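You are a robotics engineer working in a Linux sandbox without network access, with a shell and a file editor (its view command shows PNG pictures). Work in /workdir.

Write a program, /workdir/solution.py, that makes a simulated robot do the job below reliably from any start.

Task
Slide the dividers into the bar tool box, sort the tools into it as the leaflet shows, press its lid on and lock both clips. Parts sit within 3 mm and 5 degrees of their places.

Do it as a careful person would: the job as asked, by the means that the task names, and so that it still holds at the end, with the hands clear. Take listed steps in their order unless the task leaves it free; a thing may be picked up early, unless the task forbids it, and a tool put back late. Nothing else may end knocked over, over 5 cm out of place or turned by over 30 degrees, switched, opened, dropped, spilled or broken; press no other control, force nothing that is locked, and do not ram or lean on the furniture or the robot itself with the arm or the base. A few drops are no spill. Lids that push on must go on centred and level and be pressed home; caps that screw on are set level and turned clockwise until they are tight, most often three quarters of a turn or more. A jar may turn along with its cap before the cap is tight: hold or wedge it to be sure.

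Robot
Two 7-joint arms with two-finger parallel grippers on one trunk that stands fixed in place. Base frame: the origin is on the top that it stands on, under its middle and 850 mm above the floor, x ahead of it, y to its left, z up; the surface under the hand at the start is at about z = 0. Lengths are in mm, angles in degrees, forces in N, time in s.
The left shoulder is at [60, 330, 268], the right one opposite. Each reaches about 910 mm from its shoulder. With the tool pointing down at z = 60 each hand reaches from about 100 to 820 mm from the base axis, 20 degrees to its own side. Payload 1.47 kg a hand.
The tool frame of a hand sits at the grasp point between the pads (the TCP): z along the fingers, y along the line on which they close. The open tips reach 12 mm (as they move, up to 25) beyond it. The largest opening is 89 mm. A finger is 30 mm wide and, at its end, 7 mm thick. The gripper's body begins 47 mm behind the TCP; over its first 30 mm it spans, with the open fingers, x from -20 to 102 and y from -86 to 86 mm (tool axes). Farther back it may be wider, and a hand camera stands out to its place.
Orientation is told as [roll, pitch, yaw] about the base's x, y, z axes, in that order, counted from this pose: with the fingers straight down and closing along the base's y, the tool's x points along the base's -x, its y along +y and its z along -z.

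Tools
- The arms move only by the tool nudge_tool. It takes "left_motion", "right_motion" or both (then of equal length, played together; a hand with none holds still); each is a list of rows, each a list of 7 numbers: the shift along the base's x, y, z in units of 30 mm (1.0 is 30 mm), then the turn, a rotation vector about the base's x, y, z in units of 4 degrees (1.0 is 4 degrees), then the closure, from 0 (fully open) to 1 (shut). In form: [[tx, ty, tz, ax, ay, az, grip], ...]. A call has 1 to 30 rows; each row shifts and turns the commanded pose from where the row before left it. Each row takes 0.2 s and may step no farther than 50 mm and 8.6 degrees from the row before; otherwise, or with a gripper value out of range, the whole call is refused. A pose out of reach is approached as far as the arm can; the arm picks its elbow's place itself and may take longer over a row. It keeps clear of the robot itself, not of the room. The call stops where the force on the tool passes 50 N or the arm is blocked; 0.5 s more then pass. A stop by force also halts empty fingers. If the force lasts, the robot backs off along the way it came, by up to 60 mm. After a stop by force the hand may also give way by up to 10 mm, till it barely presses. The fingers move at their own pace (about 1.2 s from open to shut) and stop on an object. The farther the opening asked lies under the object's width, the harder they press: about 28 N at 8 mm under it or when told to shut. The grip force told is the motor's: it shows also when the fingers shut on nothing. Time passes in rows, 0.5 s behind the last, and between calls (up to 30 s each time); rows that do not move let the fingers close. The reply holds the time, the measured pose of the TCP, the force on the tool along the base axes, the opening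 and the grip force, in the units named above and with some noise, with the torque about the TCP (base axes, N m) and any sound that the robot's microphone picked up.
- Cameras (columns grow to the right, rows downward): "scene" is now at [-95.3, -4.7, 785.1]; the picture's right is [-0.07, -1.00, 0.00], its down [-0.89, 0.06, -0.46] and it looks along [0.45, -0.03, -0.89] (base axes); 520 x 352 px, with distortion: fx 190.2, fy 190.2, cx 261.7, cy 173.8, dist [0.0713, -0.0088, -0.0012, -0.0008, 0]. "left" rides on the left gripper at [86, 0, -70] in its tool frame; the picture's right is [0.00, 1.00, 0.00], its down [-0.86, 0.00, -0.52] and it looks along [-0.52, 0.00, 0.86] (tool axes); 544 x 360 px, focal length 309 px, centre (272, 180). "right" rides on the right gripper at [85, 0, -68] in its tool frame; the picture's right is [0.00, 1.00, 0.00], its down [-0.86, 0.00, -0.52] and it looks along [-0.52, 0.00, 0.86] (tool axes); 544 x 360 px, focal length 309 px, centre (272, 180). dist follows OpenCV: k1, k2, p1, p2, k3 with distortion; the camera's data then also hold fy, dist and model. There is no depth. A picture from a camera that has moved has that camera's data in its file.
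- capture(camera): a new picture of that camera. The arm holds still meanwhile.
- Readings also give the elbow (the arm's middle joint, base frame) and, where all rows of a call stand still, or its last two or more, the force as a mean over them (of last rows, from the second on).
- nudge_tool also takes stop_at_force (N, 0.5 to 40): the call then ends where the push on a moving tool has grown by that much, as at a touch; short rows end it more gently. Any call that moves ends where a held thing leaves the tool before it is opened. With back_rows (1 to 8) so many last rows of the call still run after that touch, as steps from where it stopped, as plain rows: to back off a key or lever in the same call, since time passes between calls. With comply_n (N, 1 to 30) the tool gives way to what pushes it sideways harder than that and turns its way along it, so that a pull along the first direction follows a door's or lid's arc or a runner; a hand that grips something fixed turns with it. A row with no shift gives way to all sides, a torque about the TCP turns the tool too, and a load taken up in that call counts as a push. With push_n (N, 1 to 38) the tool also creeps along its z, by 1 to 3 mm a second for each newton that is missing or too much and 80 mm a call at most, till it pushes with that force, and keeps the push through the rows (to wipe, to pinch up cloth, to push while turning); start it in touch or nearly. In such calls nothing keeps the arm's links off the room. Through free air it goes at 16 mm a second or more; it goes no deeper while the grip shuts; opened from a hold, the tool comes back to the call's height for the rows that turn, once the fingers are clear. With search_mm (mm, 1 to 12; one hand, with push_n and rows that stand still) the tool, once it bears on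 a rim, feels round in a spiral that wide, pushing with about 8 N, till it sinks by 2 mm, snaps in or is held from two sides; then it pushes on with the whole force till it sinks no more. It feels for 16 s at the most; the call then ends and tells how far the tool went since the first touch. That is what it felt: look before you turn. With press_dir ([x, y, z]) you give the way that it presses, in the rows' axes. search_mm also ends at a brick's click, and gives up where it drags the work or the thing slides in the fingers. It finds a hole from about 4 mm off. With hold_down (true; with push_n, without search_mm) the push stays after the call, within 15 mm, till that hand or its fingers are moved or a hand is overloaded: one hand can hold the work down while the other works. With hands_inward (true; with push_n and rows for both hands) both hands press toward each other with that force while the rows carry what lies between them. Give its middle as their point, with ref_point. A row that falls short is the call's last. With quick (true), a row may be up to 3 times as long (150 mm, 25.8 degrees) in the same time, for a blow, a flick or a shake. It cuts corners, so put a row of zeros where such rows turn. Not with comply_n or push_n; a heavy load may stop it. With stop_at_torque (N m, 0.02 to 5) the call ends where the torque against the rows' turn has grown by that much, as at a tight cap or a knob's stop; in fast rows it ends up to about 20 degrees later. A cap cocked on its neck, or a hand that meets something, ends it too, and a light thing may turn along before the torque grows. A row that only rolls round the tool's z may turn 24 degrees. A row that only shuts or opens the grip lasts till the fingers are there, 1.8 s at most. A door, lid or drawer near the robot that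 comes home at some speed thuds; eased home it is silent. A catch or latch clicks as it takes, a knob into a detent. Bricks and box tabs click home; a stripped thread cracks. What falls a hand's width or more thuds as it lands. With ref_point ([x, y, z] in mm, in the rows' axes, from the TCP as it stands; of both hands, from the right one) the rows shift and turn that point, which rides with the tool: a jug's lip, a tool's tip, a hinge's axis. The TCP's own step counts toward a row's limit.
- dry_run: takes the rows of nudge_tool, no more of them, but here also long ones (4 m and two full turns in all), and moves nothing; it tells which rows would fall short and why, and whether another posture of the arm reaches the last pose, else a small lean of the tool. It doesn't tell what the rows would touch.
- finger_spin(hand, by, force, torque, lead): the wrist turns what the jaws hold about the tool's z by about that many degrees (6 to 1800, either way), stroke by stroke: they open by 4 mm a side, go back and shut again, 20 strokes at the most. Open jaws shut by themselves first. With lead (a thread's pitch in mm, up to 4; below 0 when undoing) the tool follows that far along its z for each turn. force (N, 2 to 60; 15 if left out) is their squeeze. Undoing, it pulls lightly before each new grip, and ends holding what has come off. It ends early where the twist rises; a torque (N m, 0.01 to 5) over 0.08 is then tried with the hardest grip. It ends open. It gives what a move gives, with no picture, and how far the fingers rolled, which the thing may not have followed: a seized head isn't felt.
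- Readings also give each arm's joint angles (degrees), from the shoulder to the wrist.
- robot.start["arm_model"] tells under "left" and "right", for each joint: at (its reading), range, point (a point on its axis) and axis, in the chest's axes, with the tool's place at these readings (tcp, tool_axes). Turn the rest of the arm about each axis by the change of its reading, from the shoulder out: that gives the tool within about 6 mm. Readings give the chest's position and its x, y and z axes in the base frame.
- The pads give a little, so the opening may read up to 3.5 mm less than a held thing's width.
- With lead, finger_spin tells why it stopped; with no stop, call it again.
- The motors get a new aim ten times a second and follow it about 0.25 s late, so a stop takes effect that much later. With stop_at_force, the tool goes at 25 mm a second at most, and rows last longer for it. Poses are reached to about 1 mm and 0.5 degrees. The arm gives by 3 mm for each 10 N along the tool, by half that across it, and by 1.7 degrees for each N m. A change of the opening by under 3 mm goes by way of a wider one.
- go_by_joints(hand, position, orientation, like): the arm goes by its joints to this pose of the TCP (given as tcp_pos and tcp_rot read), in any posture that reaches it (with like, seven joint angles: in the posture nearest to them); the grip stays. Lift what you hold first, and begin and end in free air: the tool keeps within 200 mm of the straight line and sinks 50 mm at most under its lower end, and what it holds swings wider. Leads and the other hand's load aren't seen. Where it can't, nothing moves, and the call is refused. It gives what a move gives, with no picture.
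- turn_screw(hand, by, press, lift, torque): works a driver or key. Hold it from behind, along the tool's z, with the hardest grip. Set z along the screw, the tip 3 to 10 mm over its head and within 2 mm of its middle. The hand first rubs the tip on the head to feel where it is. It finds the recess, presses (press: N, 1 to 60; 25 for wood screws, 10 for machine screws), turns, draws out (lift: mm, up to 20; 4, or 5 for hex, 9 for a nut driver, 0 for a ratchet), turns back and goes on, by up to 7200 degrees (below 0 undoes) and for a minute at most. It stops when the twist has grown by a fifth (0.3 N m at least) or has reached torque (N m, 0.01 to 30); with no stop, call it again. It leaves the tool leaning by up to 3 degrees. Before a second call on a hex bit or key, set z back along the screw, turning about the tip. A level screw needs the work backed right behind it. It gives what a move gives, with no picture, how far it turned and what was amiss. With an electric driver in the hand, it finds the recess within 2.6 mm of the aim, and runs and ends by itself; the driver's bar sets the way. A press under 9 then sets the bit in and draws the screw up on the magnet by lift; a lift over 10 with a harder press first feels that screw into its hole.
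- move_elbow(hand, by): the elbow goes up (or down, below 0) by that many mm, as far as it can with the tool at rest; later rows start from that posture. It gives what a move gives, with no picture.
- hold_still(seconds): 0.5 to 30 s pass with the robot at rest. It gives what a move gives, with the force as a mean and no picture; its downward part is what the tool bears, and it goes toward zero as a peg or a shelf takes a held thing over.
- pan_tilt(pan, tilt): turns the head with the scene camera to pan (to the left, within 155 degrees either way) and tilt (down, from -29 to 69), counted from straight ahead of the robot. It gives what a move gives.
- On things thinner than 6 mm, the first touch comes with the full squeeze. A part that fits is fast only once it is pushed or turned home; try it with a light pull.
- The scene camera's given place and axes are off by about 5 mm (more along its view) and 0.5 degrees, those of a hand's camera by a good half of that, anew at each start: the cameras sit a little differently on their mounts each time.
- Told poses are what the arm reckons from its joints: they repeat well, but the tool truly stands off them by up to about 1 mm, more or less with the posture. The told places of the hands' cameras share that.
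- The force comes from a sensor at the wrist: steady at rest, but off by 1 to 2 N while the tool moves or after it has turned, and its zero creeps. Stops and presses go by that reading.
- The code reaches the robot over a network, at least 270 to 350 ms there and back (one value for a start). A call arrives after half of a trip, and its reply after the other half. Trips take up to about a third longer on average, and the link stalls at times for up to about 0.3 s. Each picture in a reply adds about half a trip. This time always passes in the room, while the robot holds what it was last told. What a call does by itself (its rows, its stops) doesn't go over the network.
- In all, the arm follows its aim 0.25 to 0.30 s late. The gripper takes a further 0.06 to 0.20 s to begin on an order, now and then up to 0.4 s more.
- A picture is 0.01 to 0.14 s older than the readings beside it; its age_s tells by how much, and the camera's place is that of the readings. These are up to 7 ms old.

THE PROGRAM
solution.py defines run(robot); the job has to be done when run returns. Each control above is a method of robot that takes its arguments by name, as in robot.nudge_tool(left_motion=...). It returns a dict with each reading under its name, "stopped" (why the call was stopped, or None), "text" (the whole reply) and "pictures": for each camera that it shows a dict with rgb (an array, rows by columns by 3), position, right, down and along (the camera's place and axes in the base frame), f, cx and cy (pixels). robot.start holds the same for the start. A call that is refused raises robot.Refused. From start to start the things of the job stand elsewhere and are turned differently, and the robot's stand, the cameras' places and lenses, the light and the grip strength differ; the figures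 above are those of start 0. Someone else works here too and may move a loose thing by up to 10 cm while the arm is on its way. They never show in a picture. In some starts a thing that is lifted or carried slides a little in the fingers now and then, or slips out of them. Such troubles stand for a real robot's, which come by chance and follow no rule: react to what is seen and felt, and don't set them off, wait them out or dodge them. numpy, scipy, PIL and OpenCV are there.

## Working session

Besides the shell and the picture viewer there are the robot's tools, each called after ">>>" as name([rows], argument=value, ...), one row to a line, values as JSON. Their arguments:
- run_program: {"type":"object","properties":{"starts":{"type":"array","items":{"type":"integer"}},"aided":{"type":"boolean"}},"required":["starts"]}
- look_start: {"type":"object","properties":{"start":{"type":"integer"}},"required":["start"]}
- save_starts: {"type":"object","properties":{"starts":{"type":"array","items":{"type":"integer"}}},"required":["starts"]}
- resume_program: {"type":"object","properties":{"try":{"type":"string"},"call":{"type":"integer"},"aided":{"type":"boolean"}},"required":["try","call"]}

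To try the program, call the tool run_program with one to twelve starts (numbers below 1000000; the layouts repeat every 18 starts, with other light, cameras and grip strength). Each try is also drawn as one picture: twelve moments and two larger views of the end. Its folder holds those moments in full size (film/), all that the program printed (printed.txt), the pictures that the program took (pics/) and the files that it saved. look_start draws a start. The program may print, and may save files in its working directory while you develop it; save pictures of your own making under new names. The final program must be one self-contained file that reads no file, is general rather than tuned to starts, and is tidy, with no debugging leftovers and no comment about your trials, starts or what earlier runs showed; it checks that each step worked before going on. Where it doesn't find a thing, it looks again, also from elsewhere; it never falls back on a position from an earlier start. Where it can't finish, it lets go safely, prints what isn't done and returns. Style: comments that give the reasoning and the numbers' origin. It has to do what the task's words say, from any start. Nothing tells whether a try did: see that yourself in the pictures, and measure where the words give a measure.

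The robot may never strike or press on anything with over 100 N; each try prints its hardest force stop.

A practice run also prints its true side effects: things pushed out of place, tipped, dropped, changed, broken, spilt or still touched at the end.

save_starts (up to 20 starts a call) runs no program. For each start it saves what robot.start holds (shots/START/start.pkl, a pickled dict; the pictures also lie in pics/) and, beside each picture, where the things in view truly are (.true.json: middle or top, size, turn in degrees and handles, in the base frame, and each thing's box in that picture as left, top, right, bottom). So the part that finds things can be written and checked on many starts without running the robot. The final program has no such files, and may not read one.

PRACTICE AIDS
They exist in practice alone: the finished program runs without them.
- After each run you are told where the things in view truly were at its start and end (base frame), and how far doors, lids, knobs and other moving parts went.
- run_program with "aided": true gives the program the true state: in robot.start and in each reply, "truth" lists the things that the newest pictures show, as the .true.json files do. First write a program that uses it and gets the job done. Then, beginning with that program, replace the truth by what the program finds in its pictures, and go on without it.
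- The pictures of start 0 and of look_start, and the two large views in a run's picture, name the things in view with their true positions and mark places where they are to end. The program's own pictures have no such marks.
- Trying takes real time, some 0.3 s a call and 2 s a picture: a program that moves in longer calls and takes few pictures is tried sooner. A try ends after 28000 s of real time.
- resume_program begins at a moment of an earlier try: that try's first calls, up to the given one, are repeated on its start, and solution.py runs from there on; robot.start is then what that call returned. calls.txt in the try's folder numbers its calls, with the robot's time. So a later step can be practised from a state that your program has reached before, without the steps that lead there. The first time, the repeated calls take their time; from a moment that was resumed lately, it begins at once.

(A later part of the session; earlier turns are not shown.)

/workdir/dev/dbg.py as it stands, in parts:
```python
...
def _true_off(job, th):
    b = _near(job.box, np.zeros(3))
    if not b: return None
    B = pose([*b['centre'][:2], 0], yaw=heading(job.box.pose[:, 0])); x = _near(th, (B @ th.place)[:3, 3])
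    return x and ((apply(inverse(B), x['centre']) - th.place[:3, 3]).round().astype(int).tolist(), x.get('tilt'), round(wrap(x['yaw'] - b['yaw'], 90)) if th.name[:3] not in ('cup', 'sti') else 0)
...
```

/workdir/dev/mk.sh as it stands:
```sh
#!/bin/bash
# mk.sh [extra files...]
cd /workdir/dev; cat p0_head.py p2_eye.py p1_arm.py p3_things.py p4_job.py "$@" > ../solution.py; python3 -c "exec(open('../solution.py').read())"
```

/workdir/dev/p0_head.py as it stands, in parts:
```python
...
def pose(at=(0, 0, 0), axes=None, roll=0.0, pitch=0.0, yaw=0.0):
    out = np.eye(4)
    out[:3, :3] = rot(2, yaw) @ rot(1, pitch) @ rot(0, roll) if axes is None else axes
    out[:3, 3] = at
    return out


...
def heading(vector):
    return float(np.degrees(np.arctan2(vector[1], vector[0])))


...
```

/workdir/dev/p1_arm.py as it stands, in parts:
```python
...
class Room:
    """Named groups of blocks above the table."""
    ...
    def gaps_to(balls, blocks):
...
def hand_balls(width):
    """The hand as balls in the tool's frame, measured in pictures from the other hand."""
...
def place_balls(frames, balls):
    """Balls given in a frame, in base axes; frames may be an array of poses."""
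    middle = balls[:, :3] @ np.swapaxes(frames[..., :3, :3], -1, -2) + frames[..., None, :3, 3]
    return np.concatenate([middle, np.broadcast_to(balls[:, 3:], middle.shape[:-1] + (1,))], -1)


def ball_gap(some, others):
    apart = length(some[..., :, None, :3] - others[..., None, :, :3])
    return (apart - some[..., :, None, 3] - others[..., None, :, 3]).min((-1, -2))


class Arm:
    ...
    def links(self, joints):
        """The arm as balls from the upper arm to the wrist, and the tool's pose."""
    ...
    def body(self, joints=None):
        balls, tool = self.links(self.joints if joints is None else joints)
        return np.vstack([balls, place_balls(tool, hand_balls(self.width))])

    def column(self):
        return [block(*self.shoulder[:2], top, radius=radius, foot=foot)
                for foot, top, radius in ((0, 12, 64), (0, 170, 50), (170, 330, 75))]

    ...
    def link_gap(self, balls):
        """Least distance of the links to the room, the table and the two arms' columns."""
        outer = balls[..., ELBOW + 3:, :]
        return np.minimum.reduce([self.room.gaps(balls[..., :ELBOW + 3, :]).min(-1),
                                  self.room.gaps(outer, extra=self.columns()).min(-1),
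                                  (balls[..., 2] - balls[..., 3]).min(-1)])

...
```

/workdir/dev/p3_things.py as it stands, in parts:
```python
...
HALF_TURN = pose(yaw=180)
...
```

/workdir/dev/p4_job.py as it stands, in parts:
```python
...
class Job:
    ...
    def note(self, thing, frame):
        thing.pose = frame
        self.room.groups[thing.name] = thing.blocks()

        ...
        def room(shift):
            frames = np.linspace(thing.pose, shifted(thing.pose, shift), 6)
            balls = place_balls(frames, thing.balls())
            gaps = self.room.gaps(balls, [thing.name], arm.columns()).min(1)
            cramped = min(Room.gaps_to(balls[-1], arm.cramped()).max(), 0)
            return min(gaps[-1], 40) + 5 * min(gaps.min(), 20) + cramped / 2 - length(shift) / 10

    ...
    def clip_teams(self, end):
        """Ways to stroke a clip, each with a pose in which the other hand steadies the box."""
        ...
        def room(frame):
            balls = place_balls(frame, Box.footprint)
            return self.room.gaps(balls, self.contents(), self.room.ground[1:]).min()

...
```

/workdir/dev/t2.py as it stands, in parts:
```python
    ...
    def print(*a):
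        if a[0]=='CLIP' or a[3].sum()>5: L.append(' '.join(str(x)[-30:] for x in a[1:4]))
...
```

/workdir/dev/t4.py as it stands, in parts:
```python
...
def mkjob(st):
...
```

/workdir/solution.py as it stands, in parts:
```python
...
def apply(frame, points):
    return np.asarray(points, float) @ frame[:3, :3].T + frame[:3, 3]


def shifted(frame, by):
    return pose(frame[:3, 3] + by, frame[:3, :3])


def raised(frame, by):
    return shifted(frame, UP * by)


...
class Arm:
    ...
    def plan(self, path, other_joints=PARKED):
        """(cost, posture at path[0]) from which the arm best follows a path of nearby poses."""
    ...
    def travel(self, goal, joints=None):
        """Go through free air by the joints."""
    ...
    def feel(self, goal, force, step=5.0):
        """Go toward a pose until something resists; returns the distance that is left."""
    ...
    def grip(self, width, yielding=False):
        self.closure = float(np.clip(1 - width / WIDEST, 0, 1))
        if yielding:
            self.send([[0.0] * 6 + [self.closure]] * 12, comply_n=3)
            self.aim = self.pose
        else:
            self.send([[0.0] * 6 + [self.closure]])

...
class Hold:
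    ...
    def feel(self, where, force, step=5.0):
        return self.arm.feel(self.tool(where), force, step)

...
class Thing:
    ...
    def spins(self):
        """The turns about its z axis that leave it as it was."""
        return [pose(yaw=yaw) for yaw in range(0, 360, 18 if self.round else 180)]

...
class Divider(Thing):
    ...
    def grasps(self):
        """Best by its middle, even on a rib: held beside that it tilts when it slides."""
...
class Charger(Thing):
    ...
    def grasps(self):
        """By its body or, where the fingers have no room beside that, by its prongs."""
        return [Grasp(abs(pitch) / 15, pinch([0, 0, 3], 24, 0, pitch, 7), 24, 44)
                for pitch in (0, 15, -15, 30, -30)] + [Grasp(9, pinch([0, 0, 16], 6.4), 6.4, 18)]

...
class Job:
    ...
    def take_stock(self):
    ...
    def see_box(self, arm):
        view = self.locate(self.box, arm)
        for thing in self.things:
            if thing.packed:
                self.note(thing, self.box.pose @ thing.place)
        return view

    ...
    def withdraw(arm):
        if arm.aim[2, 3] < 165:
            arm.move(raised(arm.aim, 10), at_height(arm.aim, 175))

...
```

View /workdir/runs/043_start104/film.png

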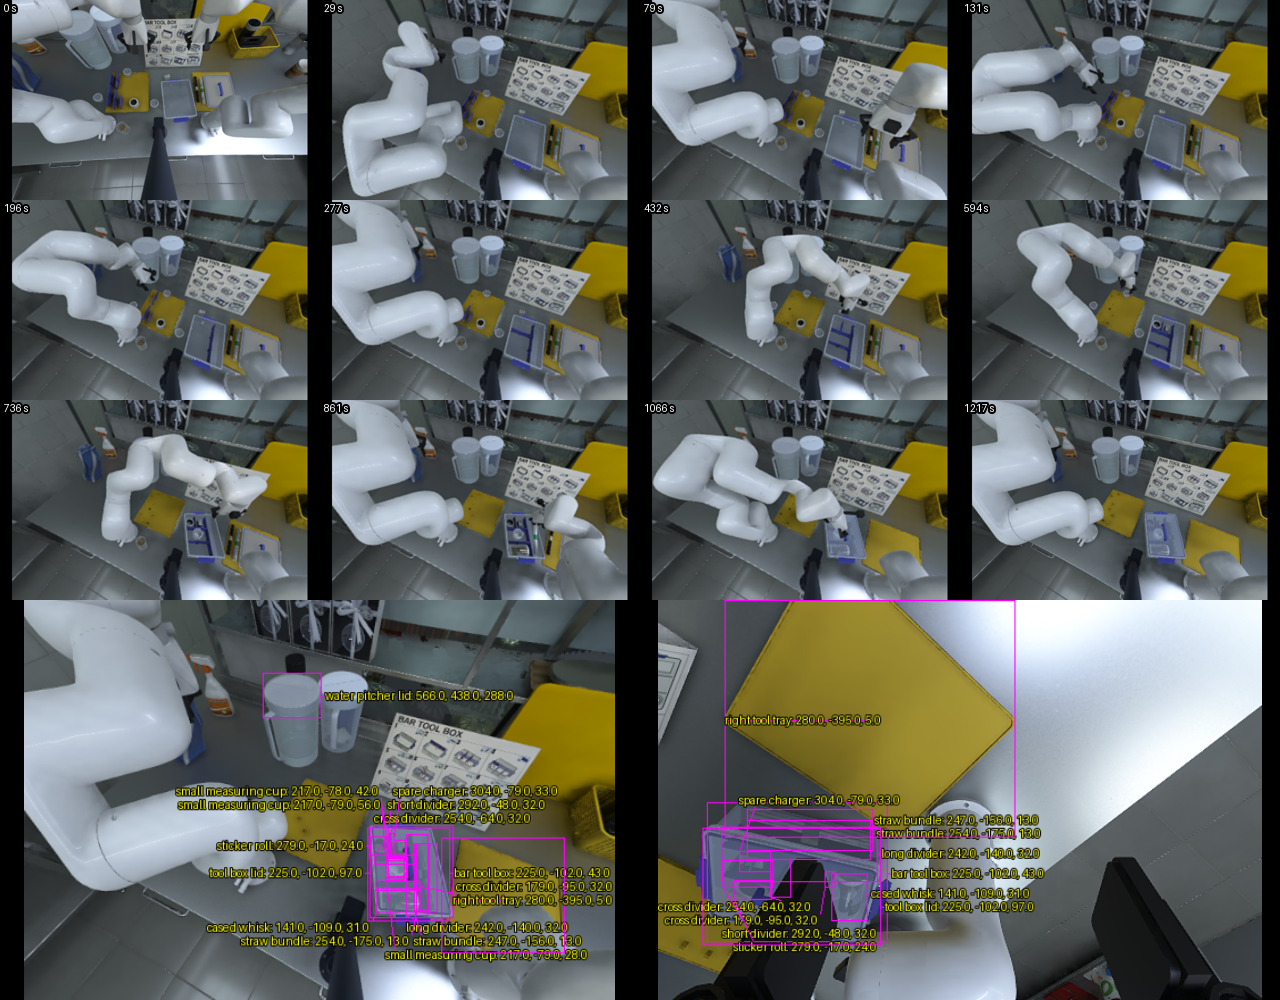

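```bash
cd /workdir; tail -90 runs/043_start104/calls.txt | cut -c1-230 | head -60; grep -n -i "refus" runs/043_start104/calls.txt | cut -c1-260 | head -40
```

```text
460 995.4 s nudge_tool
461 998.3 s go_by_joints
462 1001.2 s go_by_joints
463 1002.9 s nudge_tool
464 1005.8 s nudge_tool
465 1011.0 s nudge_tool
466 1012.6 s nudge_tool
467 1014.9 s nudge_tool
468 1017.4 s go_by_joints
469 1017.8 s capture
470 1020.6 s nudge_tool
471 1022.9 s nudge_tool
472 1025.3 s go_by_joints
473 1027.1 s nudge_tool
474 1030.0 s nudge_tool
475 1035.0 s nudge_tool
476 1036.5 s nudge_tool
477 1038.8 s nudge_tool
478 1041.2 s go_by_joints
479 1041.6 s capture
480 1044.4 s nudge_tool
481 1046.7 s nudge_tool
482 1049.1 s go_by_joints
483 1050.8 s nudge_tool
484 1053.7 s nudge_tool
485 1060.0 s nudge_tool
486 1061.5 s nudge_tool
487 1063.8 s nudge_tool
488 1066.2 s go_by_joints
489 1066.6 s capture
490 1069.3 s nudge_tool
491 1071.8 s nudge_tool
492 1074.3 s go_by_joints
493 1076.0 s nudge_tool
494 1078.9 s nudge_tool
495 1084.8 s nudge_tool
496 1086.3 s nudge_tool
497 1088.6 s nudge_tool
498 1091.0 s go_by_joints
499 1091.3 s capture
500 1094.3 s nudge_tool
501 1096.6 s nudge_tool
502 1099.0 s go_by_joints
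503 1100.7 s nudge_tool
504 1103.5 s nudge_tool
505 1108.1 s nudge_tool
506 1109.6 s nudge_tool
507 1111.9 s nudge_tool
508 1114.3 s go_by_joints
509 1114.7 s capture
510 1118.0 s nudge_tool
511 1120.3 s nudge_tool
512 1122.7 s go_by_joints
513 1124.4 s nudge_tool
514 1127.3 s nudge_tool
515 1132.9 s nudge_tool
516 1134.5 s nudge_tool
517 1136.8 s nudge_tool
518 1139.2 s go_by_joints
519 1139.7 s capture
```

```bash
cd /workdir/dev; cat dbg.py; cat fake.py
```

```text
# ---- development wrapper
import sys, time, pickle, traceback
class Spy:
    def __init__(s, robot):
        s._r = robot; s.start = robot.start; s.Refused = robot.Refused; s.truth = {}; s.n = 0; s.watch = None; s.tag = ''; s.last = robot.start; s.shots = open('shots.pks', 'wb')
        s.log = open('log.txt', 'w'); s.note(robot.start)
    def note(s, o):
        s.now = o.get('truth') or getattr(s, 'now', [])
    def __getattr__(s, name):
        f = getattr(s._r, name)
        def call(**k):
            try: o = f(**k)
            except s.Refused as e:
                print('   REFUSED', name, e, k if name == 'go_by_joints' else '', file=s.log, flush=True); raise
            s.n += 1; s.note(o)
            if s.n > MAXCALLS: raise RuntimeError('too many calls')
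            if 'time_s' in o: s.last = o
            if name == 'capture':
                c = k['camera']; p = dict(o['pictures'][c]); im = p.pop('rgb'); p.update(png=cv2.imencode('.png', im)[1], tag=s.tag, hand=c, truth=o.get('truth'), call=s.n)
                if c != 'scene': p.update(pose=tool_pose(s.last[c + '_tcp_pos'], *s.last[c + '_tcp_rot'][::-1]), w=s.last[c + '_width'], mount=s.job.arms[c == 'right'].mount.copy(), box=s.job.box.pose, load=s.job.arms[c == 'right'].load)
                pickle.dump(p, s.shots); s.shots.flush()
            h = k.get('hand') or ('left' if 'left_motion' in k else 'right' if 'right_motion' in k else getattr(s, 'h', 'left')); s.h = h
            extra = [l for l in o['text'].split('\n') if not l.startswith(('time_s', 'left_', 'right_', 'chest', 'head', 'taken', 'left joints allow', 'right joints allow', 'stops so far'))]
            opt = {a: b for a, b in k.items() if a not in ('hand', 'left_motion', 'right_motion', 'position', 'orientation', 'like')}
            t = f'   #{s.n} {name[:5]} {h[0]} {opt or ""}'
            if h + '_motion' in k: t += ' d=' + str((np.sum(k[h + '_motion'], 0)[:3] * 30).round(1).tolist())
            if 'time_s' in o: t += f" t={o['time_s']} {o[h+'_tcp_pos']} {o[h+'_tcp_rot']} F{o[h+'_ft_force']} T{o[h+'_wrist_torque']} w={o[h+'_width']}/{o[h+'_finger_force']}"
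            if name == 'go_by_joints': t += ' q' + str(np.round(o[h + '_joint angles']).astype(int).tolist())
            if s.watch and s.watch[1].load is not None:
                th, arm, hold = s.watch; P = arm.pose
                if 'time_s' in o: r = o[arm.name + '_tcp_rot']; P = tool_pose(o[arm.name + '_tcp_pos'], *r[::-1])
                C = [(apply(inverse(P), x['centre']) - hold[:3, 3], x) for x in s.now if x['name'] == TRUE[th.name[:4]]]
                if C: d, x = min(C, key=lambda c: length(c[0])); t += f" INHAND{d.round().astype(int).tolist()} tilt {x['tilt']}/{angle_between((P @ hold)[:3, 2], UP):.0f}"
            extra = [l.replace('the force on the tool changed by as much as was asked', 'FORCE').split('; the commanded')[0] for l in extra]
            print(t.replace(', ', ','), *extra, file=s.log, flush=True)
            return o
        return call
TRUE = {'long': 'long divider', 'left': 'cross divider', 'righ': 'cross divider', 'shor': 'short divider', 'char': 'spare charger', 'stic': 'sticker roll', 'cup ': 'small measuring cup', 'whis': 'cased whisk', 'whit': 'straw bundle', 'blac': 'straw bundle', 'lid': 'tool box lid', 'box': 'bar tool box'}
RESUME = None; HOOK = None; MAXCALLS = 900; MAXHUNTS = 5
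def _near(th, p):
    C = [x for x in SPY.now if x['name'] == TRUE[th.name[:4]]]
    return min(C, key=lambda x: length(p - x['centre'])) if C else None
def _true_off(job, th):
    b = _near(job.box, np.zeros(3))
    if not b: return None
    B = pose([*b['centre'][:2], 0], yaw=heading(job.box.pose[:, 0])); x = _near(th, (B @ th.place)[:3, 3])
    return x and ((apply(inverse(B), x['centre']) - th.place[:3, 3]).round().astype(int).tolist(), x.get('tilt'), round(wrap(x['yaw'] - b['yaw'], 90)) if th.name[:3] not in ('cup', 'sti') else 0)
def _wrap(cls, name, before=None, after=None):
    f = getattr(cls, name)
    def g(*a, **k):
        old = SPY.tag; SPY.tag = name + ' ' + ' '.join(x.name for x in a if isinstance(x, Thing))
        if before: before(*a)
        try: r = f(*a, **k)
        finally: SPY.tag = old
        if after: after(r, *a)
        return r
    setattr(cls, name, g)
_agreement = agreement; SCORES = []
def agreement(*a): SCORES.append(_agreement(*a)); return SCORES[-1]
def _scores(): o = np.sort(SCORES)[::-1][:4]; SCORES.clear(); return ' '.join('%.2f' % x for x in o)
def _spot(r, job, th, *a):
    x = r and _near(th, th.pose[:3, 3])
    print('SPOT', th.name, r, _scores(), *((th.pose[:3, 3].round(), 'err', th.pose[:3, 3] - x['centre'], round(wrap(heading(th.pose[:, 0]) - x['yaw'], 180), 1)) if x else ()))
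def _insp(r, job, th, *a): print('INSPECT', th.name, _scores(), *((th.misplacement(job.box.pose)[0], round(th.misplacement(job.box.pose)[1], 1)) if th.pose is not None else ('LOST',)), 'true', _true_off(job, th))
def _save(job, th):
    print('STEP', getattr(th, 'name', th), 'call', SPY.n, 'cpu', round(time.process_time()))
    keep = [(o, o.robot) for o in (job, *job.arms)]
    for o, _ in keep: o.robot = None
    st = dict(things=[t.__dict__ for t in job.things + [job.box]], room=job.room.__dict__, arms=[(a.camera, a.mount, a.closure, a.aim) for a in job.arms], trays=job.trays)
    st['things'] = [{k: v for k, v in d.items() if k in ('pose', 'packed', 'home', 'proud', 'fallen')} for d in st['things']]
    for o, r in keep: o.robot = r
    pickle.dump(st, open(f'state{SPY.n}.pkl', 'wb'))
def _hunt(job, th, *a):
    print('HUNT', th.name); SPY.hunts = SPY.__dict__.get('hunts', 0) + 1
    if SPY.hunts > MAXHUNTS: raise RuntimeError('too many hunts')
def _init(r, job, *a): SPY.job = job
def _picked(r, job, th, route): SPY.watch = (th, route.arm, r)
_wrap(Job, '__init__', None, _init); _wrap(Job, 'spot', lambda *a: SCORES.clear(), _spot); _wrap(Job, 'inspect', None, _insp); _wrap(Job, 'pack', _save); _wrap(Job, 'lock', _save)
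_wrap(Job, 'still_there', lambda *a: SCORES.clear(), lambda r, job, th, arm: print('STILL', th.name, r, _scores()))
_wrap(Job, 'choose', None, lambda r, job, th, *a: print('CHOOSE', th.name, r.arm.name, round(r.cost, 1), 'grasp', round(r.grasp.cost, 1), r.grasp.width, '' if r.into_box else 'RELAY'))
_wrap(Job, 'make_room', lambda j, h: setattr(SPY, 'b0', j.box.pose), lambda r, j, h: j.box.pose is SPY.b0 or print('NOTE room', *difference(SPY.b0, j.box.pose))); _wrap(Job, 'pick', None, _picked); _wrap(Job, 'locate'); _wrap(Job, 'survey'); _wrap(Job, 'calibrate'); _wrap(Job, 'hunt', _hunt)
_wrap(Job, 'stroke_clip', lambda t, E, h: print('CLIP', h, t.arm.name, round(t.cost, 1), t.side, np.round(np.degrees(np.arcsin(-t.path[0][:3, 2] @ E[:3, :2])))), lambda r, t, *a: 'click' in t.arm.heard or print('NOTE no click')); Job.stroke_clip = staticmethod(Job.stroke_clip)
def _exam(r, job, th, arm):
    x = r[1] is not None and _near(th, r[1][:3, 3])
    print('NOTE exam %.2f' % r[0], *((r[1][:3, 3].round().astype(int), 'err', (r[1][:3, 3] - x['centre']).round().astype(int), '%.0f/%d' % (angle_between(r[1][:3, 2], UP), x['tilt'])) if x else ()))
_wrap(Job, 'examine', None, _exam); _wrap(Job, 'hand_over', None, lambda r, *a: print('NOTE handed', r[0].arm.name, round(r[0].cost, 1), r[1][:3, 3]))
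_wrap(Job, 'box_has_moved', None, lambda r, *a: r and print('NOTE box moved', _scores()))
_wrap(Arm, 'feel', None, lambda r, *a: r and print('   left', round(r, 1)))
_Ti = Trouble.__init__
def _trouble(s, *a): _Ti(s, *a); print('RAISE', type(s).__name__, *a)
Trouble.__init__ = _trouble
_run = run
def run(robot):
    np.set_printoptions(precision=1, suppress=True, linewidth=200)
    spy = Spy(robot); out = sys.stdout; sys.stdout = spy.log; t0 = time.time()
    globals()['SPY'] = spy
    if RESUME:
        st = pickle.load(open(RESUME, 'rb')); s0 = pickle.load(open('/workdir/shots/0/start.pkl', 'rb'))
        spy.start = dict(s0, **{k: v for k, v in robot.hold_still(seconds=.5).items() if k != 'pictures'}); spy.last = spy.start
        def stock(job):
            for t, d in zip(job.things + [job.box], st['things']): t.__dict__.update(d)
            job.room.__dict__.update(st['room']); job.trays = st['trays']
            for a, d in zip(job.arms, st['arms']): a.camera, a.mount, a.closure, a.aim = d
        Job.take_stock = stock; pk = Job.pack; Job.pack = lambda job, th: th.packed or pk(job, th)
    if HOOK: HOOK()
    _do = Job.do
    def do(job):
        try: _do(job)
        except Exception as e:
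            if not isinstance(e, Trouble): traceback.print_exc(file=spy.log); print('CRASH', traceback.format_exc()[-200:], file=out)
            raise
    Job.do = do
    try:
        _run(spy)
        if 'truth' in robot.start:
            job = spy.job; spy.tag = 'final'; job.box.close_view(job.arms[1]); last = spy.now; job.arms[1].park(); spy.now = last
            O = {t.name: _true_off(job, t) for t in job.things}; bad = {n: o for n, o in O.items() if not o or length(o[0]) > 2.9 or abs(o[2]) > 4 or abs(wrap(o[1], 90)) > 4 and 'straw' not in n}
            print('FINAL', O); print('VERDICT', bad, [x.get('now') for x in spy.now if 'clip' in x['name']])
    except Exception:
        traceback.print_exc(file=spy.log); print('CRASH', traceback.format_exc()[-300:], file=out)
    finally:
        print('real', round(time.time() - t0), 'cpu', round(time.process_time())); spy.log.flush(); sys.stdout = out
# kinematic fake robot with perfect vision: python3 fake.py [jitter seed] starts...
from t4 import *
import t4, traceback
class Fake:
    class Refused(Exception): pass
    def __init__(s, start):
        s.start = start; s.q = {h: np.array(start[h + '_joint angles']) for h in ('left', 'right')}; s.w = dict(left=89., right=89.); s.held = dict(left=0, right=0); s.f = dict(left=0, right=0); s.n = 0; s.ref = 0; s.minroom = 99
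    def reply(s, text=''):
        s.n += 1; o = dict(text=text, stopped=None)
        for h, a in s.A.items():
            T = a.links(s.q[h])[1]
            o.update({h + '_tcp_pos': T[:3, 3], h + '_tcp_rot': Rotation.from_matrix(T[:3, :3] @ FINGERS_DOWN).as_euler('xyz', degrees=True), h + '_joint angles': s.q[h], h + '_width': s.w[h], h + '_ft_force': [0, 0, 0], h + '_finger_force': s.f[h]})
        return o
    def bad(s, a, Q):
        balls, tools = a.links(Q); hand = place_balls(tools, hand_balls(s.w[a.name])); o = a.other.body()
        return (Room.gaps_to(hand, s.job.room.groups['mast']).min() < 22 or Room.gaps_to(hand, a.other.column()).min() < 60 or ball_gap(np.concatenate([balls, hand], 1), o).min() < 15 or ball_gap(hand, balls[:, :3]).min() < 40)
    def go_by_joints(s, hand, position, orientation, like):
        if s.bad(s.A[hand], np.linspace(s.q[hand], like, 25)): s.ref += 1; raise s.Refused()
        s.q[hand] = np.array(like); return s.reply()
    def nudge_tool(s, left_motion=None, right_motion=None, **k):
        h = 'left' if left_motion else 'right'; a = s.A[h]; T = a.links(s.q[h])[1]; rows = left_motion or right_motion
        assert len(rows) <= 30, len(rows)
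        for i, r in enumerate(rows):
            T = pose(T[:3, 3] + np.array(r[:3]) * 30, turn_of(np.array(r[3:6]) * 4) @ T[:3, :3])
            if i % 4 == 0 or i == len(rows) - 1:
                o = a.postures(T)
                if len(o) and length(o - s.q[h]).min() > 50:
                    q = s.q[h].copy(); err = lambda q: np.concatenate(difference(a.links(q)[1], T)) * (1, 1, 1, 4, 4, 4)
                    for _ in range(15):
                        e0 = err(q); J = np.array([e0 - err(q + d * .1) for d in np.eye(7)]).T * 10
                        q += J.T @ np.linalg.solve(J @ J.T + np.eye(6), e0)
                    if length(err(q)) < 2 and a.margin(q) > 0: o = q[None]
                if not len(o) or length(o - s.q[h]).min() > 80:
                    if VERB: print('  short', h, s.q[h].round(), o[length(o - s.q[h]).argmin()].round() if len(o) else None, T[:3, 3].round(), np.sum(rows, 0)[:3] * 30, [f.name for f in traceback.extract_stack()[-6:-2]])
                    return s.reply('out of reach')
                s.q[h] = o[length(o - s.q[h]).argmin()]
        w = (1 - r[6]) * 89
        if w > s.held[h] and s.f[h]: s.held[h] = 0
        s.f[h] = 20 * (w < s.held[h]); s.w[h] = max(w, s.held[h])
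        return s.reply('heard: snap click')
def trial(st, seed=None):
    job = mkjob(st); rb = job.robot = Fake(job.robot.start); rb.job = job; rb.A = {a.name: a for a in job.arms}; L = []
    for a in job.arms: a.robot = rb
    if seed is not None:
        rng = np.random.default_rng(seed * 100 + st)
        for th in job.things[4:]:
            P = th.pose
            for _ in range(20):
                d = rng.uniform(40, 100) * np.exp(1j * rng.uniform(0, 7)); th.pose = shifted(P, [d.real, d.imag, 0])
                if job.room.gaps(place_balls(th.pose, th.balls()), [th.name], job.arms[0].columns()).min() > 8 and th.pose[0, 3] > 0: break
                th.pose = P
            job.note(th, th.pose)
    if os.environ.get('FALL'):
        rng = np.random.default_rng(int(os.environ['FALL']) * 100 + st); PK = Job.pack
        def pack(th):
            for _ in range(50):
                f = rng.uniform(0, .8); R = th.rests(); p = th.pose[:3, 3] * (1 - f) + f * job.box.pose[:3, 3] + rng.normal(0, 40, 3)
                F = job.grounded(th, pose(p, yaw=rng.uniform(0, 360)) @ R[rng.integers(min(1, len(R) - 1), len(R))])
                if job.room.gaps(place_balls(F, th.balls()), [th.name], job.arms[0].columns()).min() > 2: job.note(th, F); th.fallen = True; break
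            return PK(job, th)
        job.pack = pack
    Job.examine = lambda job, th, arm: (1, th.pose)
    def close_on(th, arm, grasp, yielding=False):
        rb.held[arm.name] = grasp.width; return CLOSE(th, arm, grasp, yielding)
    Job.close_on = staticmethod(close_on)
    Arm.view = lambda a: None
    Job.spot = lambda *a, **k: True; Job.still_there = lambda *a: True; Job.box_has_moved = lambda *a: False; t4.agreement = lambda *a: 0; t4.polish = lambda p, f, *a: (1, f)
    t4.detect = lambda p, f, *a, **k: [(1, f)]
    def pick(job, th, route):
        if not route.into_box: L.append('relay ' + th.name if seed else th.name[:2] + '%.0f' % angle_between(th.pose[:3, 2], UP))
        return PICK(job, th, route)
    def hunt(job, th, *a): raise Trouble('hunt')
    Job.pick = pick; Job.hunt = hunt; t4.print = lambda *a: L.append(' '.join(map(str, a)))
    t0 = time.time()
    for a in job.arms: a.park()
    L.append(f'views {len(job.survey())}')
    for th in job.things + list(job.open_clips):
        if not isinstance(th, str) and th.name == 'whisk':
            b = job.box.pose; job.make_room(b); b is job.box.pose or L.append(f'room {difference(b, job.box.pose)[0][:2]} {difference(b, job.box.pose)[1][2]:.0f}')
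        try: job.lock(th) if isinstance(th, str) else job.pack(th)
        except Trouble as e:
            L.append('!!!' + str(e) + ('' if isinstance(th, str) or th.pose is None else str(apply(inverse(job.box.pose), th.pose[:3, 3]).round()) + '%.0f' % angle_between(th.pose[:3, 2], UP)))
            if not isinstance(th, str): job.note(th, job.box.pose @ th.place); th.packed = True
            for a in job.arms: a.load = None
    if job.open_clips: L.append('!!!' + str(job.open_clips))
    print(st, f'{time.time() - t0:.0f}s calls', rb.n, 'ref', rb.ref, ' | '.join(f'{k} x{n}' if n > 1 else k for k, n in collections.Counter(L).items()), flush=True)
PICK = Job.pick; CLOSE = Job.close_on; import os; VERB = os.environ.get('V')
if __name__ == '__main__':
    a = sys.argv[1:]; seed = None
    if a and a[0] == 'jitter': seed = int(a[1]); a = a[2:]
    for st in map(int, a) if a else range(18): trial(st, seed)
```

```bash
cd /workdir; sed -n '450,460p' runs/043_start104/calls.txt; ls runs/041_start86; grep -n "STEP\|CLIP\|NOTE room" runs/041_start86/log.txt | tail -12; cat dev/t4.py | head -40; cat dev/h7.py
```

```text
450 973.0 s nudge_tool
451 974.5 s nudge_tool
452 976.0 s nudge_tool
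453 978.0 s nudge_tool
454 981.6 s go_by_joints
455 981.9 s capture
456 984.0 s go_by_joints
457 984.4 s capture
458 990.8 s go_by_joints
459 993.2 s nudge_tool
460 995.4 s nudge_tool
calls.txt
film
film.png
log.txt
pics
printed.txt
shots.pks
solution.py
state105.pkl
state145.pkl
state206.pkl
state240.pkl
state286.pkl
state320.pkl
state339.pkl
state372.pkl
state442.pkl
state477.pkl
state502.pkl
state504.pkl
state506.pkl
state530.pkl
state532.pkl
state534.pkl
state561.pkl
state58.pkl
state623.pkl
state84.pkl
659:STEP black straws call 477 cpu 65
694:STEP charger call 502 cpu 66
699:STEP sticker roll call 504 cpu 67
704:STEP cup 3 call 506 cpu 67
735:STEP white straws call 530 cpu 70
740:STEP whisk call 532 cpu 70
745:STEP lid call 534 cpu 71
782:STEP right clip call 561 cpu 73
783:CLIP True left 16.4 1 [0. 0.]
825:CLIP False left 15.2 1 [0. 0.]
856:STEP left clip call 623 cpu 96
857:CLIP True right 2.5 1 [0. 0.]
# offline feasibility with truth
import sys,pickle,time
for f in ('p0_head','p2_eye','p1_arm','p3_things','p4_job'): exec(compile(open(f+'.py').read(),f+'.py','exec'))
np.set_printoptions(precision=1,suppress=True,linewidth=200)
A=pickle.load(open('truth18.pkl','rb'))
def mkjob(st):
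    class Rb: start=pickle.load(open(f'../shots/{st}/start.pkl','rb'))
    job=Job(Rb); T=sorted(A[st],key=lambda t:t['centre'][1]); used=[]
    key={'long':'long','left':'cross','righ':'cross','shor':'short','char':'spare','stic':'stick','cup ':'small','whis':'cased','whit':'straw','blac':'straw','lid':'tool box lid','box':'bar tool'}
    for th in job.things+[job.box]:
        t=[t for t in T if t['name'].startswith(key[th.name[:4]]) and not any(t is u for u in used)][0]; used.append(t)
        F=pose(t['centre'],yaw=t['yaw']); job.note(th,at_height(F,0) if th is job.box else F)
    x,y=job.things[0].pose[:2,3]; lf=[t['centre'] for t in T if 'leaflet' in t['name']]; lx,ly=lf[0][:2] if lf else (x+290,y-400)
    job.note_leaflet(pose([lx-27,ly,133])); P=pose([x+271+8,y+117+8,0])
    job.room.groups['pitchers']=[block(*apply(P,top),radius=r) for top,r in (((-8,-8,309),112),((-109,30,280),40),((140,-138,285),108),((15,-160,260),35))]
    job.room.groups['unseen']=[block(300,y,260,500,200) for y in (900,-900)]
    return job
if __name__=='__main__':
  for st in map(int,sys.argv[1:]) if sys.argv[1:] else range(18):
    job=mkjob(st); t0=time.time(); L=[]
    for th in job.things:
        try:
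            r=job.choose(th,[])
            if r.cost>6 or not r.into_box: L.append(f'{"" if r.into_box else "RELAY "}{th.name} {r.arm.name[0]} {r.cost:.1f}')
        except Trouble as e: L.append('!!!'+th.name+str(th.pose[:2,3]))
        job.note(th,job.box.pose@th.place); th.packed=True
    t1=time.time()
    for e in (0,180):
        E=job.box.pose@pose(yaw=e); W=job.clip_teams(E); L.append('clip '+' '.join(f'{t.arm.name[0]}{t.cost:.1f}{"+-"[t.side<0]}'+str(np.degrees(np.arcsin(-t.path[0][:3,2]@E[:3,:2])).round().astype(int)) for t in W[:2]))
    print(st,round(t1-t0,1),round(time.time()-t1,1),job.box.pose[:2,3],round(heading(job.box.pose[:,0])),' | '.join(L))

MAXCALLS = 1100; MAXHUNTS = 20
def HOOK():
    # things fall out of the hand at any stage, once each; no clips
    carry = Job.carry; state = {}
    def dropping(job, th, hold, where):
        if not state:
            rng = state['rng'] = np.random.default_rng(int(job.box.pose[0, 3] * 1000)); T = job.things
            state['todo'] = [t for t in T if rng.random() < PDROP.get(t.name[:4], .55)]
        if any(th is t for t in state['todo']):
            state['todo'] = [t for t in state['todo'] if t is not th]; arm = hold.arm; rng = state['rng']; ph = rng.random()
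            tool = job.hover(hold.tool(where), th, hold.in_hand); d, r = difference(arm.aim, tool); f = rng.uniform(0, 1)
            try:
                if ph < PH[0]: arm.feel(raised(arm.pose, -70 * f), 3, 8)
                elif ph < PH[1]: arm.travel(pose(arm.aim[:3, 3] + f * d, turn_of(f * r) @ arm.aim[:3, :3]))
                else: carry(job, th, hold, where); arm.feel(raised(arm.pose, -80 * f), 3, 8)
            except NoWay: pass
            p = (arm.pose @ hold.in_hand)[:3, 3]
            print('NOTE DROP', 'lift' if ph < PH[0] else 'trav' if ph < PH[1] else 'desc', apply(inverse(job.box.pose), p).round())
            load = arm.load; arm.let_go(arm.width + 10); arm.load = load; arm.grip(45 * isinstance(th, Cup))
        return carry(job, th, hold, where)
    Job.carry = dropping
    def do(job):
        job.take_stock()
        for th in job.things:
            try: job.pack(th)
            except Trouble as e:
                print('NOTE GAVE UP', e); job.leave()
                if th is job.things[0]: break
            if not state.get('todo', 1): break
    Job.do = do
PDROP = {'long': .3, 'left': .3, 'righ': .3, 'cup ': .4, 'char': .7, 'stic': .7, 'whis': .7, 'whit': .7, 'blac': .7}; PH = (.15, .75)
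```

```bash
cd /workdir; grep -h "REFUSED" runs/04[012]_start*/log.txt | sed -e 's/{.*//' -e 's/[0-9.-]\+/N/g' | sort | uniq -c | sort -rn | cut -c1-300 | head -20
```

```text
    186    REFUSED go_by_joints it found no way there; nothing moved 
```

```bash
cd /workdir/dev; cat > t11.py <<'E'
from t4 import *
job=mkjob(14)
for th in job.things: th.packed=True
def show(x,y,h):
    job.note(job.box,pose([x,y,0],yaw=h))
    for th in job.things: job.note(th,job.box.pose@th.place)
    E=min(job.box.pose,job.box.pose@HALF_TURN,key=lambda e:e[0,0])
    print((x,y,h))
    for t in job.clip_teams(E):
        a=t.arm; hb=place_balls(t.path,hand_balls(0))
        print('  ',a.name,round(t.cost,1),t.side,np.degrees(np.arcsin(-t.path[0][:3,2]@E[:3,:2])).round(),'camdir',round(heading(t.path[0][:3,0])),t.path[0][:3,3].round(),'mast',Room.gaps_to(hb,job.room.groups['mast']).min(-1)[[0,1,6,7,8]].round(),'own',Room.gaps_to(hb,a.column()).min().round(),'other',Room.gaps_to(hb,a.other.column()).min().round(),'link',a.link_gap(a.links(t.joints)[0]).round(),'apart',ball_gap(a.body(t.joints),a.other.body(t.press_joints)).round(), t.joints.round())
for a in job.arms: a.width=0
show(225,-102,-158); show(235,-126,-157); show(226,-149,-157); show(235,-126,-177);show(225,-102,-177); show(225,-102,-197); show(235,-126,-197); show(243,-126,-152); show(231,-98,-152)
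E
python3 t11.py; grep -h "NOTE room\|^CLIP" ../runs/0{33,34,36,37,38,39,40,41}_start{14,32,50,68,86}/log.txt 2>/dev/null | head -40
```

```text
(225, -102, -158)
   right 28.3 -1 [0. 0.] camdir -158 [  57. -103.  153.] mast [41. 16. 36. 57. 63.] own 64.0 other 305.0 link 43.0 apart 54.0 [ -12.  -68.   63.  151. -123.  -83.   -8.]
   right 33.6 -1 [  0. -12.] camdir -158 [  57. -103.  150.] mast [25.  8. 14. 38. 46.] own 84.0 other 275.0 link 17.0 apart 57.0 [ 102.  -35.   -7.  160.   -8.   67. -102.]
   right 33.7 -1 [  0. -12.] camdir 22 [  57. -103.  150.] mast [25.  8. 14. 38. 46.] own 84.0 other 275.0 link 17.0 apart 71.0 [102. -35.  -7. 160.  -8.  67.  78.]
   right 35.4 -1 [0. 0.] camdir 22 [  57. -103.  153.] mast [41. 16. 36. 57. 63.] own 64.0 other 305.0 link 43.0 apart 54.0 [ -12.  -68.   63.  151. -123.  -83.  172.]
   right 56.5 -1 [-0. 12.] camdir -158 [  57. -103.  154.] mast [54. 28. 50. 74. 80.] own 29.0 other 316.0 link 70.0 apart 75.0 [   1.  -52.   52.  158. -125.  -69.   -8.]
(235, -126, -157)
   right 14.7 -1 [ -0. -12.] camdir 23 [  67. -130.  150.] mast [51. 35. 43. 66. 72.] own 58.0 other 301.0 link 37.0 apart 72.0 [ 19. -91.  60. 158.  50. 105.  12.]
   right 19.6 -1 [ -0. -12.] camdir -157 [  67. -130.  150.] mast [51. 35. 43. 66. 72.] own 58.0 other 301.0 link 35.0 apart 64.0 [  17.  -94.   60.  158.   51.  107. -170.]
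   right 34.5 -1 [0. 0.] camdir -157 [  67. -130.  153.] mast [69. 44. 57. 82. 87.] own 37.0 other 332.0 link 59.0 apart 69.0 [ -16.  -77.   59.  157. -124.  -90.  -20.]
   right 36.2 -1 [0. 0.] camdir 23 [  67. -130.  153.] mast [69. 44. 57. 82. 87.] own 37.0 other 332.0 link 61.0 apart 67.0 [ -15.  -74.   59.  157. -124.  -87.  162.]
(226, -149, -157)
   right 35.4 -1 [ -0. -12.] camdir 23 [  58. -153.  150.] mast [64. 51. 61. 85. 87.] own 35.0 other 325.0 link 47.0 apart 72.0 [  12. -111.   57.  159.   52.  122.    2.]
   right 43.6 -1 [ -0. -12.] camdir -157 [  58. -153.  150.] mast [64. 51. 61. 85. 87.] own 35.0 other 325.0 link 51.0 apart 114.0 [  24.  -94.   57.  161.   48.  107. -166.]
(235, -126, -177)
   right 70.2 1 [  0. -12.] camdir -177 [  82. -196.  154.] mast [119. 103. 100.  69.  77.] own 17.0 other 330.0 link 52.0 apart 107.0 [   8. -110.   52.  165.   45.  122. -168.]
   right 70.2 1 [  0. -12.] camdir 3 [  82. -196.  154.] mast [119. 103. 100.  69.  77.] own 17.0 other 330.0 link 49.0 apart 68.0 [  10. -108.   52.  165.   44.  120.   14.]
(225, -102, -177)
   right 38.8 1 [  0. -12.] camdir -177 [  72. -172.  154.] mast [94. 79. 75. 46. 54.] own 39.0 other 306.0 link 63.0 apart 107.0 [  12. -103.   55.  162.   47.  117. -160.]
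   right 39.8 1 [  0. -12.] camdir 3 [  72. -172.  154.] mast [94. 79. 75. 46. 54.] own 39.0 other 306.0 link 59.0 apart 68.0 [   8. -108.   55.  161.   48.  122.   16.]
(225, -102, -197)
   right 29.2 1 [0. 0.] camdir 163 [  58. -116.  153.] mast [43. 35. 35. 14. 15.] own 86.0 other 283.0 link 52.0 apart 37.0 [ -12.  -71.   61.  154. -124.  -85.   28.]
   right 30.1 1 [0. 0.] camdir -17 [  58. -116.  153.] mast [66. 39. 35. 14. 35.] own 86.0 other 283.0 link 52.0 apart 37.0 [ -12.  -71.   61.  154. -124.  -85. -152.]
   right 49.6 1 [-0. 12.] camdir 163 [  58. -116.  150.] mast [58. 46. 46. 29. 35.] own 55.0 other 299.0 link 55.0 apart 71.0 [   1.  -69.   51.  162. -122.  -74.   30.]
   right 50.6 1 [-0. 12.] camdir -17 [  58. -116.  150.] mast [75. 48. 46. 29. 48.] own 55.0 other 299.0 link 55.0 apart 71.0 [   1.  -69.   51.  162. -122.  -74. -150.]
(235, -126, -197)
   right 14.6 1 [  0. -12.] camdir 163 [  68. -140.  154.] mast [53. 41. 47. 14. 21.] own 72.0 other 271.0 link 55.0 apart 107.0 [  19.  -79.   54.  160.   46.  101. -128.]
   right 14.6 1 [  0. -12.] camdir -17 [  68. -140.  154.] mast [75. 52. 47. 15. 40.] own 72.0 other 271.0 link 58.0 apart 68.0 [ 21. -76.  53. 160.  44.  98.  54.]
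   right 72.4 1 [0. 0.] camdir -17 [  68. -140.  153.] mast [91. 64. 57. 31. 53.] own 62.0 other 307.0 link 45.0 apart 69.0 [  15. -107.   52.  166.   56.  115.   44.]
   right 72.8 1 [0. 0.] camdir 163 [  68. -140.  153.] mast [67. 54. 57. 31. 39.] own 62.0 other 307.0 link 43.0 apart 109.0 [  17. -104.   52.  166.   55.  112. -134.]
(243, -126, -152)
   right 27.0 -1 [  0. -12.] camdir 28 [  76. -144.  150.] mast [67. 51. 61. 84. 87.] own 45.0 other 317.0 link 44.0 apart 67.0 [  12. -105.   59.  160.   52.  115.   -2.]
   right 45.1 -1 [  0. -12.] camdir -152 [  76. -144.  150.] mast [67. 51. 61. 84. 87.] own 45.0 other 317.0 link 53.0 apart 117.0 [  26.  -84.   56.  162.   44.   97. -168.]
(231, -98, -152)
   right 15.8 -1 [  0. -12.] camdir 28 [  64. -116.  150.] mast [38. 22. 31. 55. 60.] own 71.0 other 290.0 link 25.0 apart 81.0 [ 25. -78.  59. 158.  46.  94.  16.]
   right 18.7 -1 [  0. -12.] camdir -152 [  64. -116.  150.] mast [38. 22. 31. 55. 60.] own 71.0 other 290.0 link 25.0 apart 65.0 [  25.  -78.   59.  158.   46.   94. -164.]
   left 24.0 -1 [  0. -12.] camdir -152 [  64. -116.  150.] mast [38. 22. 31. 55. 60.] own 290.0 other 71.0 link 24.0 apart 93.0 [ -5.  28. 100. 136. -48.  49. -26.]
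   right 27.9 -1 [0. 0.] camdir -152 [  64. -116.  153.] mast [56. 30. 48. 72. 75.] own 51.0 other 319.0 link 51.0 apart 69.0 [ -14.  -73.   61.  154. -123.  -86.  -20.]
   right 28.7 -1 [0. 0.] camdir 28 [  64. -116.  153.] mast [56. 30. 48. 72. 75.] own 51.0 other 317.0 link 51.0 apart 69.0 [ -14.  -73.   61.  154. -123.  -86.  160.]
   left 30.9 -1 [  0. -12.] camdir 28 [  64. -116.  150.] mast [38. 22. 31. 55. 60.] own 290.0 other 71.0 link 24.0 apart 70.0 [ -5.  28. 100. 136. -48.  49. 154.]
NOTE room [23.3 24.2  0. ] [ 0.   0.  19.6]
CLIP True right 14.5 -1 [0. 0.]
CLIP True left 1.4 -1 [0. 0.]
NOTE room [34.4  2.5  0. ] [  0.    0.  -20.2]
CLIP True right 14.5 1 [  0. -12.]
CLIP True left 2.6 1 [0. 0.]
NOTE room [32.8  2.8  0. ] [  0.    0.  -20.1]
CLIP True right 14.7 1 [  0. -12.]
CLIP True left 2.4 1 [0. 0.]
NOTE room [23.4 24.6  0. ] [  0.    0.  -20.4]
CLIP True left 16.4 1 [0. 0.]
CLIP False left 15.2 1 [0. 0.]
CLIP True right 2.5 1 [0. 0.]
```

```bash
cd /workdir/dev; mkdir -p bak43; cp p?_*.py bak43/; cp ../solution.py bak43/solution.py; cat > h8.py <<'E'

RESUME = '/workdir/runs/041_start86/state561.pkl'
def HOOK():
    def report(job, what):
        job.see_box(job.arms[1])
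        print('NOTE', what, job.box.pose[:2, 3], round(heading(job.box.pose[:, 0]), 1), {t.name[:7]: _true_off(job, t)[0][:2] for t in job.things[4:]})
    def slide(job, goal, step):
        origin = job.box.pose; lid = job.things[-1]; options = []
        for arm, spin in itertools.product(job.arms, lid.spins()):
            g = lid.place @ spin @ lid.grasps()[0].frame
            options.append((*arm.plan(np.array([raised(origin @ g, 65), origin @ g, goal @ g])), arm, g))
        _, joints, arm, g = min(options, key=by_first)
        job.see_box(arm); tool = job.box.pose @ g
        arm.grip(40); arm.travel(raised(tool, 65), joints)
        arm.feel(tool, 3); arm.grip(0)
        arm.feel(goal @ g, 8, step=step)
        arm.grip(40); job.withdraw(arm); job.note(job.box, goal)
    def do(job):
        job.take_stock(); lid = job.things[-1]
        job.box.pieces = [p._replace(corners=apply(lid.place, p.corners)) for p in lid.pieces]
        report(job, 'start'); B = job.box.pose
        for step in (3, 1.5):
            slide(job, shifted(B, [70, 30, 0]), step); report(job, f'out {step}')
            slide(job, B, step); report(job, f'back {step}')
        slide(job, shifted(B, [40, 30, 0]) @ pose(yaw=-40), 1.5); report(job, 'turn')
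        slide(job, B, 1.5); report(job, 'back')
    Job.do = do
E
bash mk.sh dbg.py h8.py
```

```text
(no output)
```

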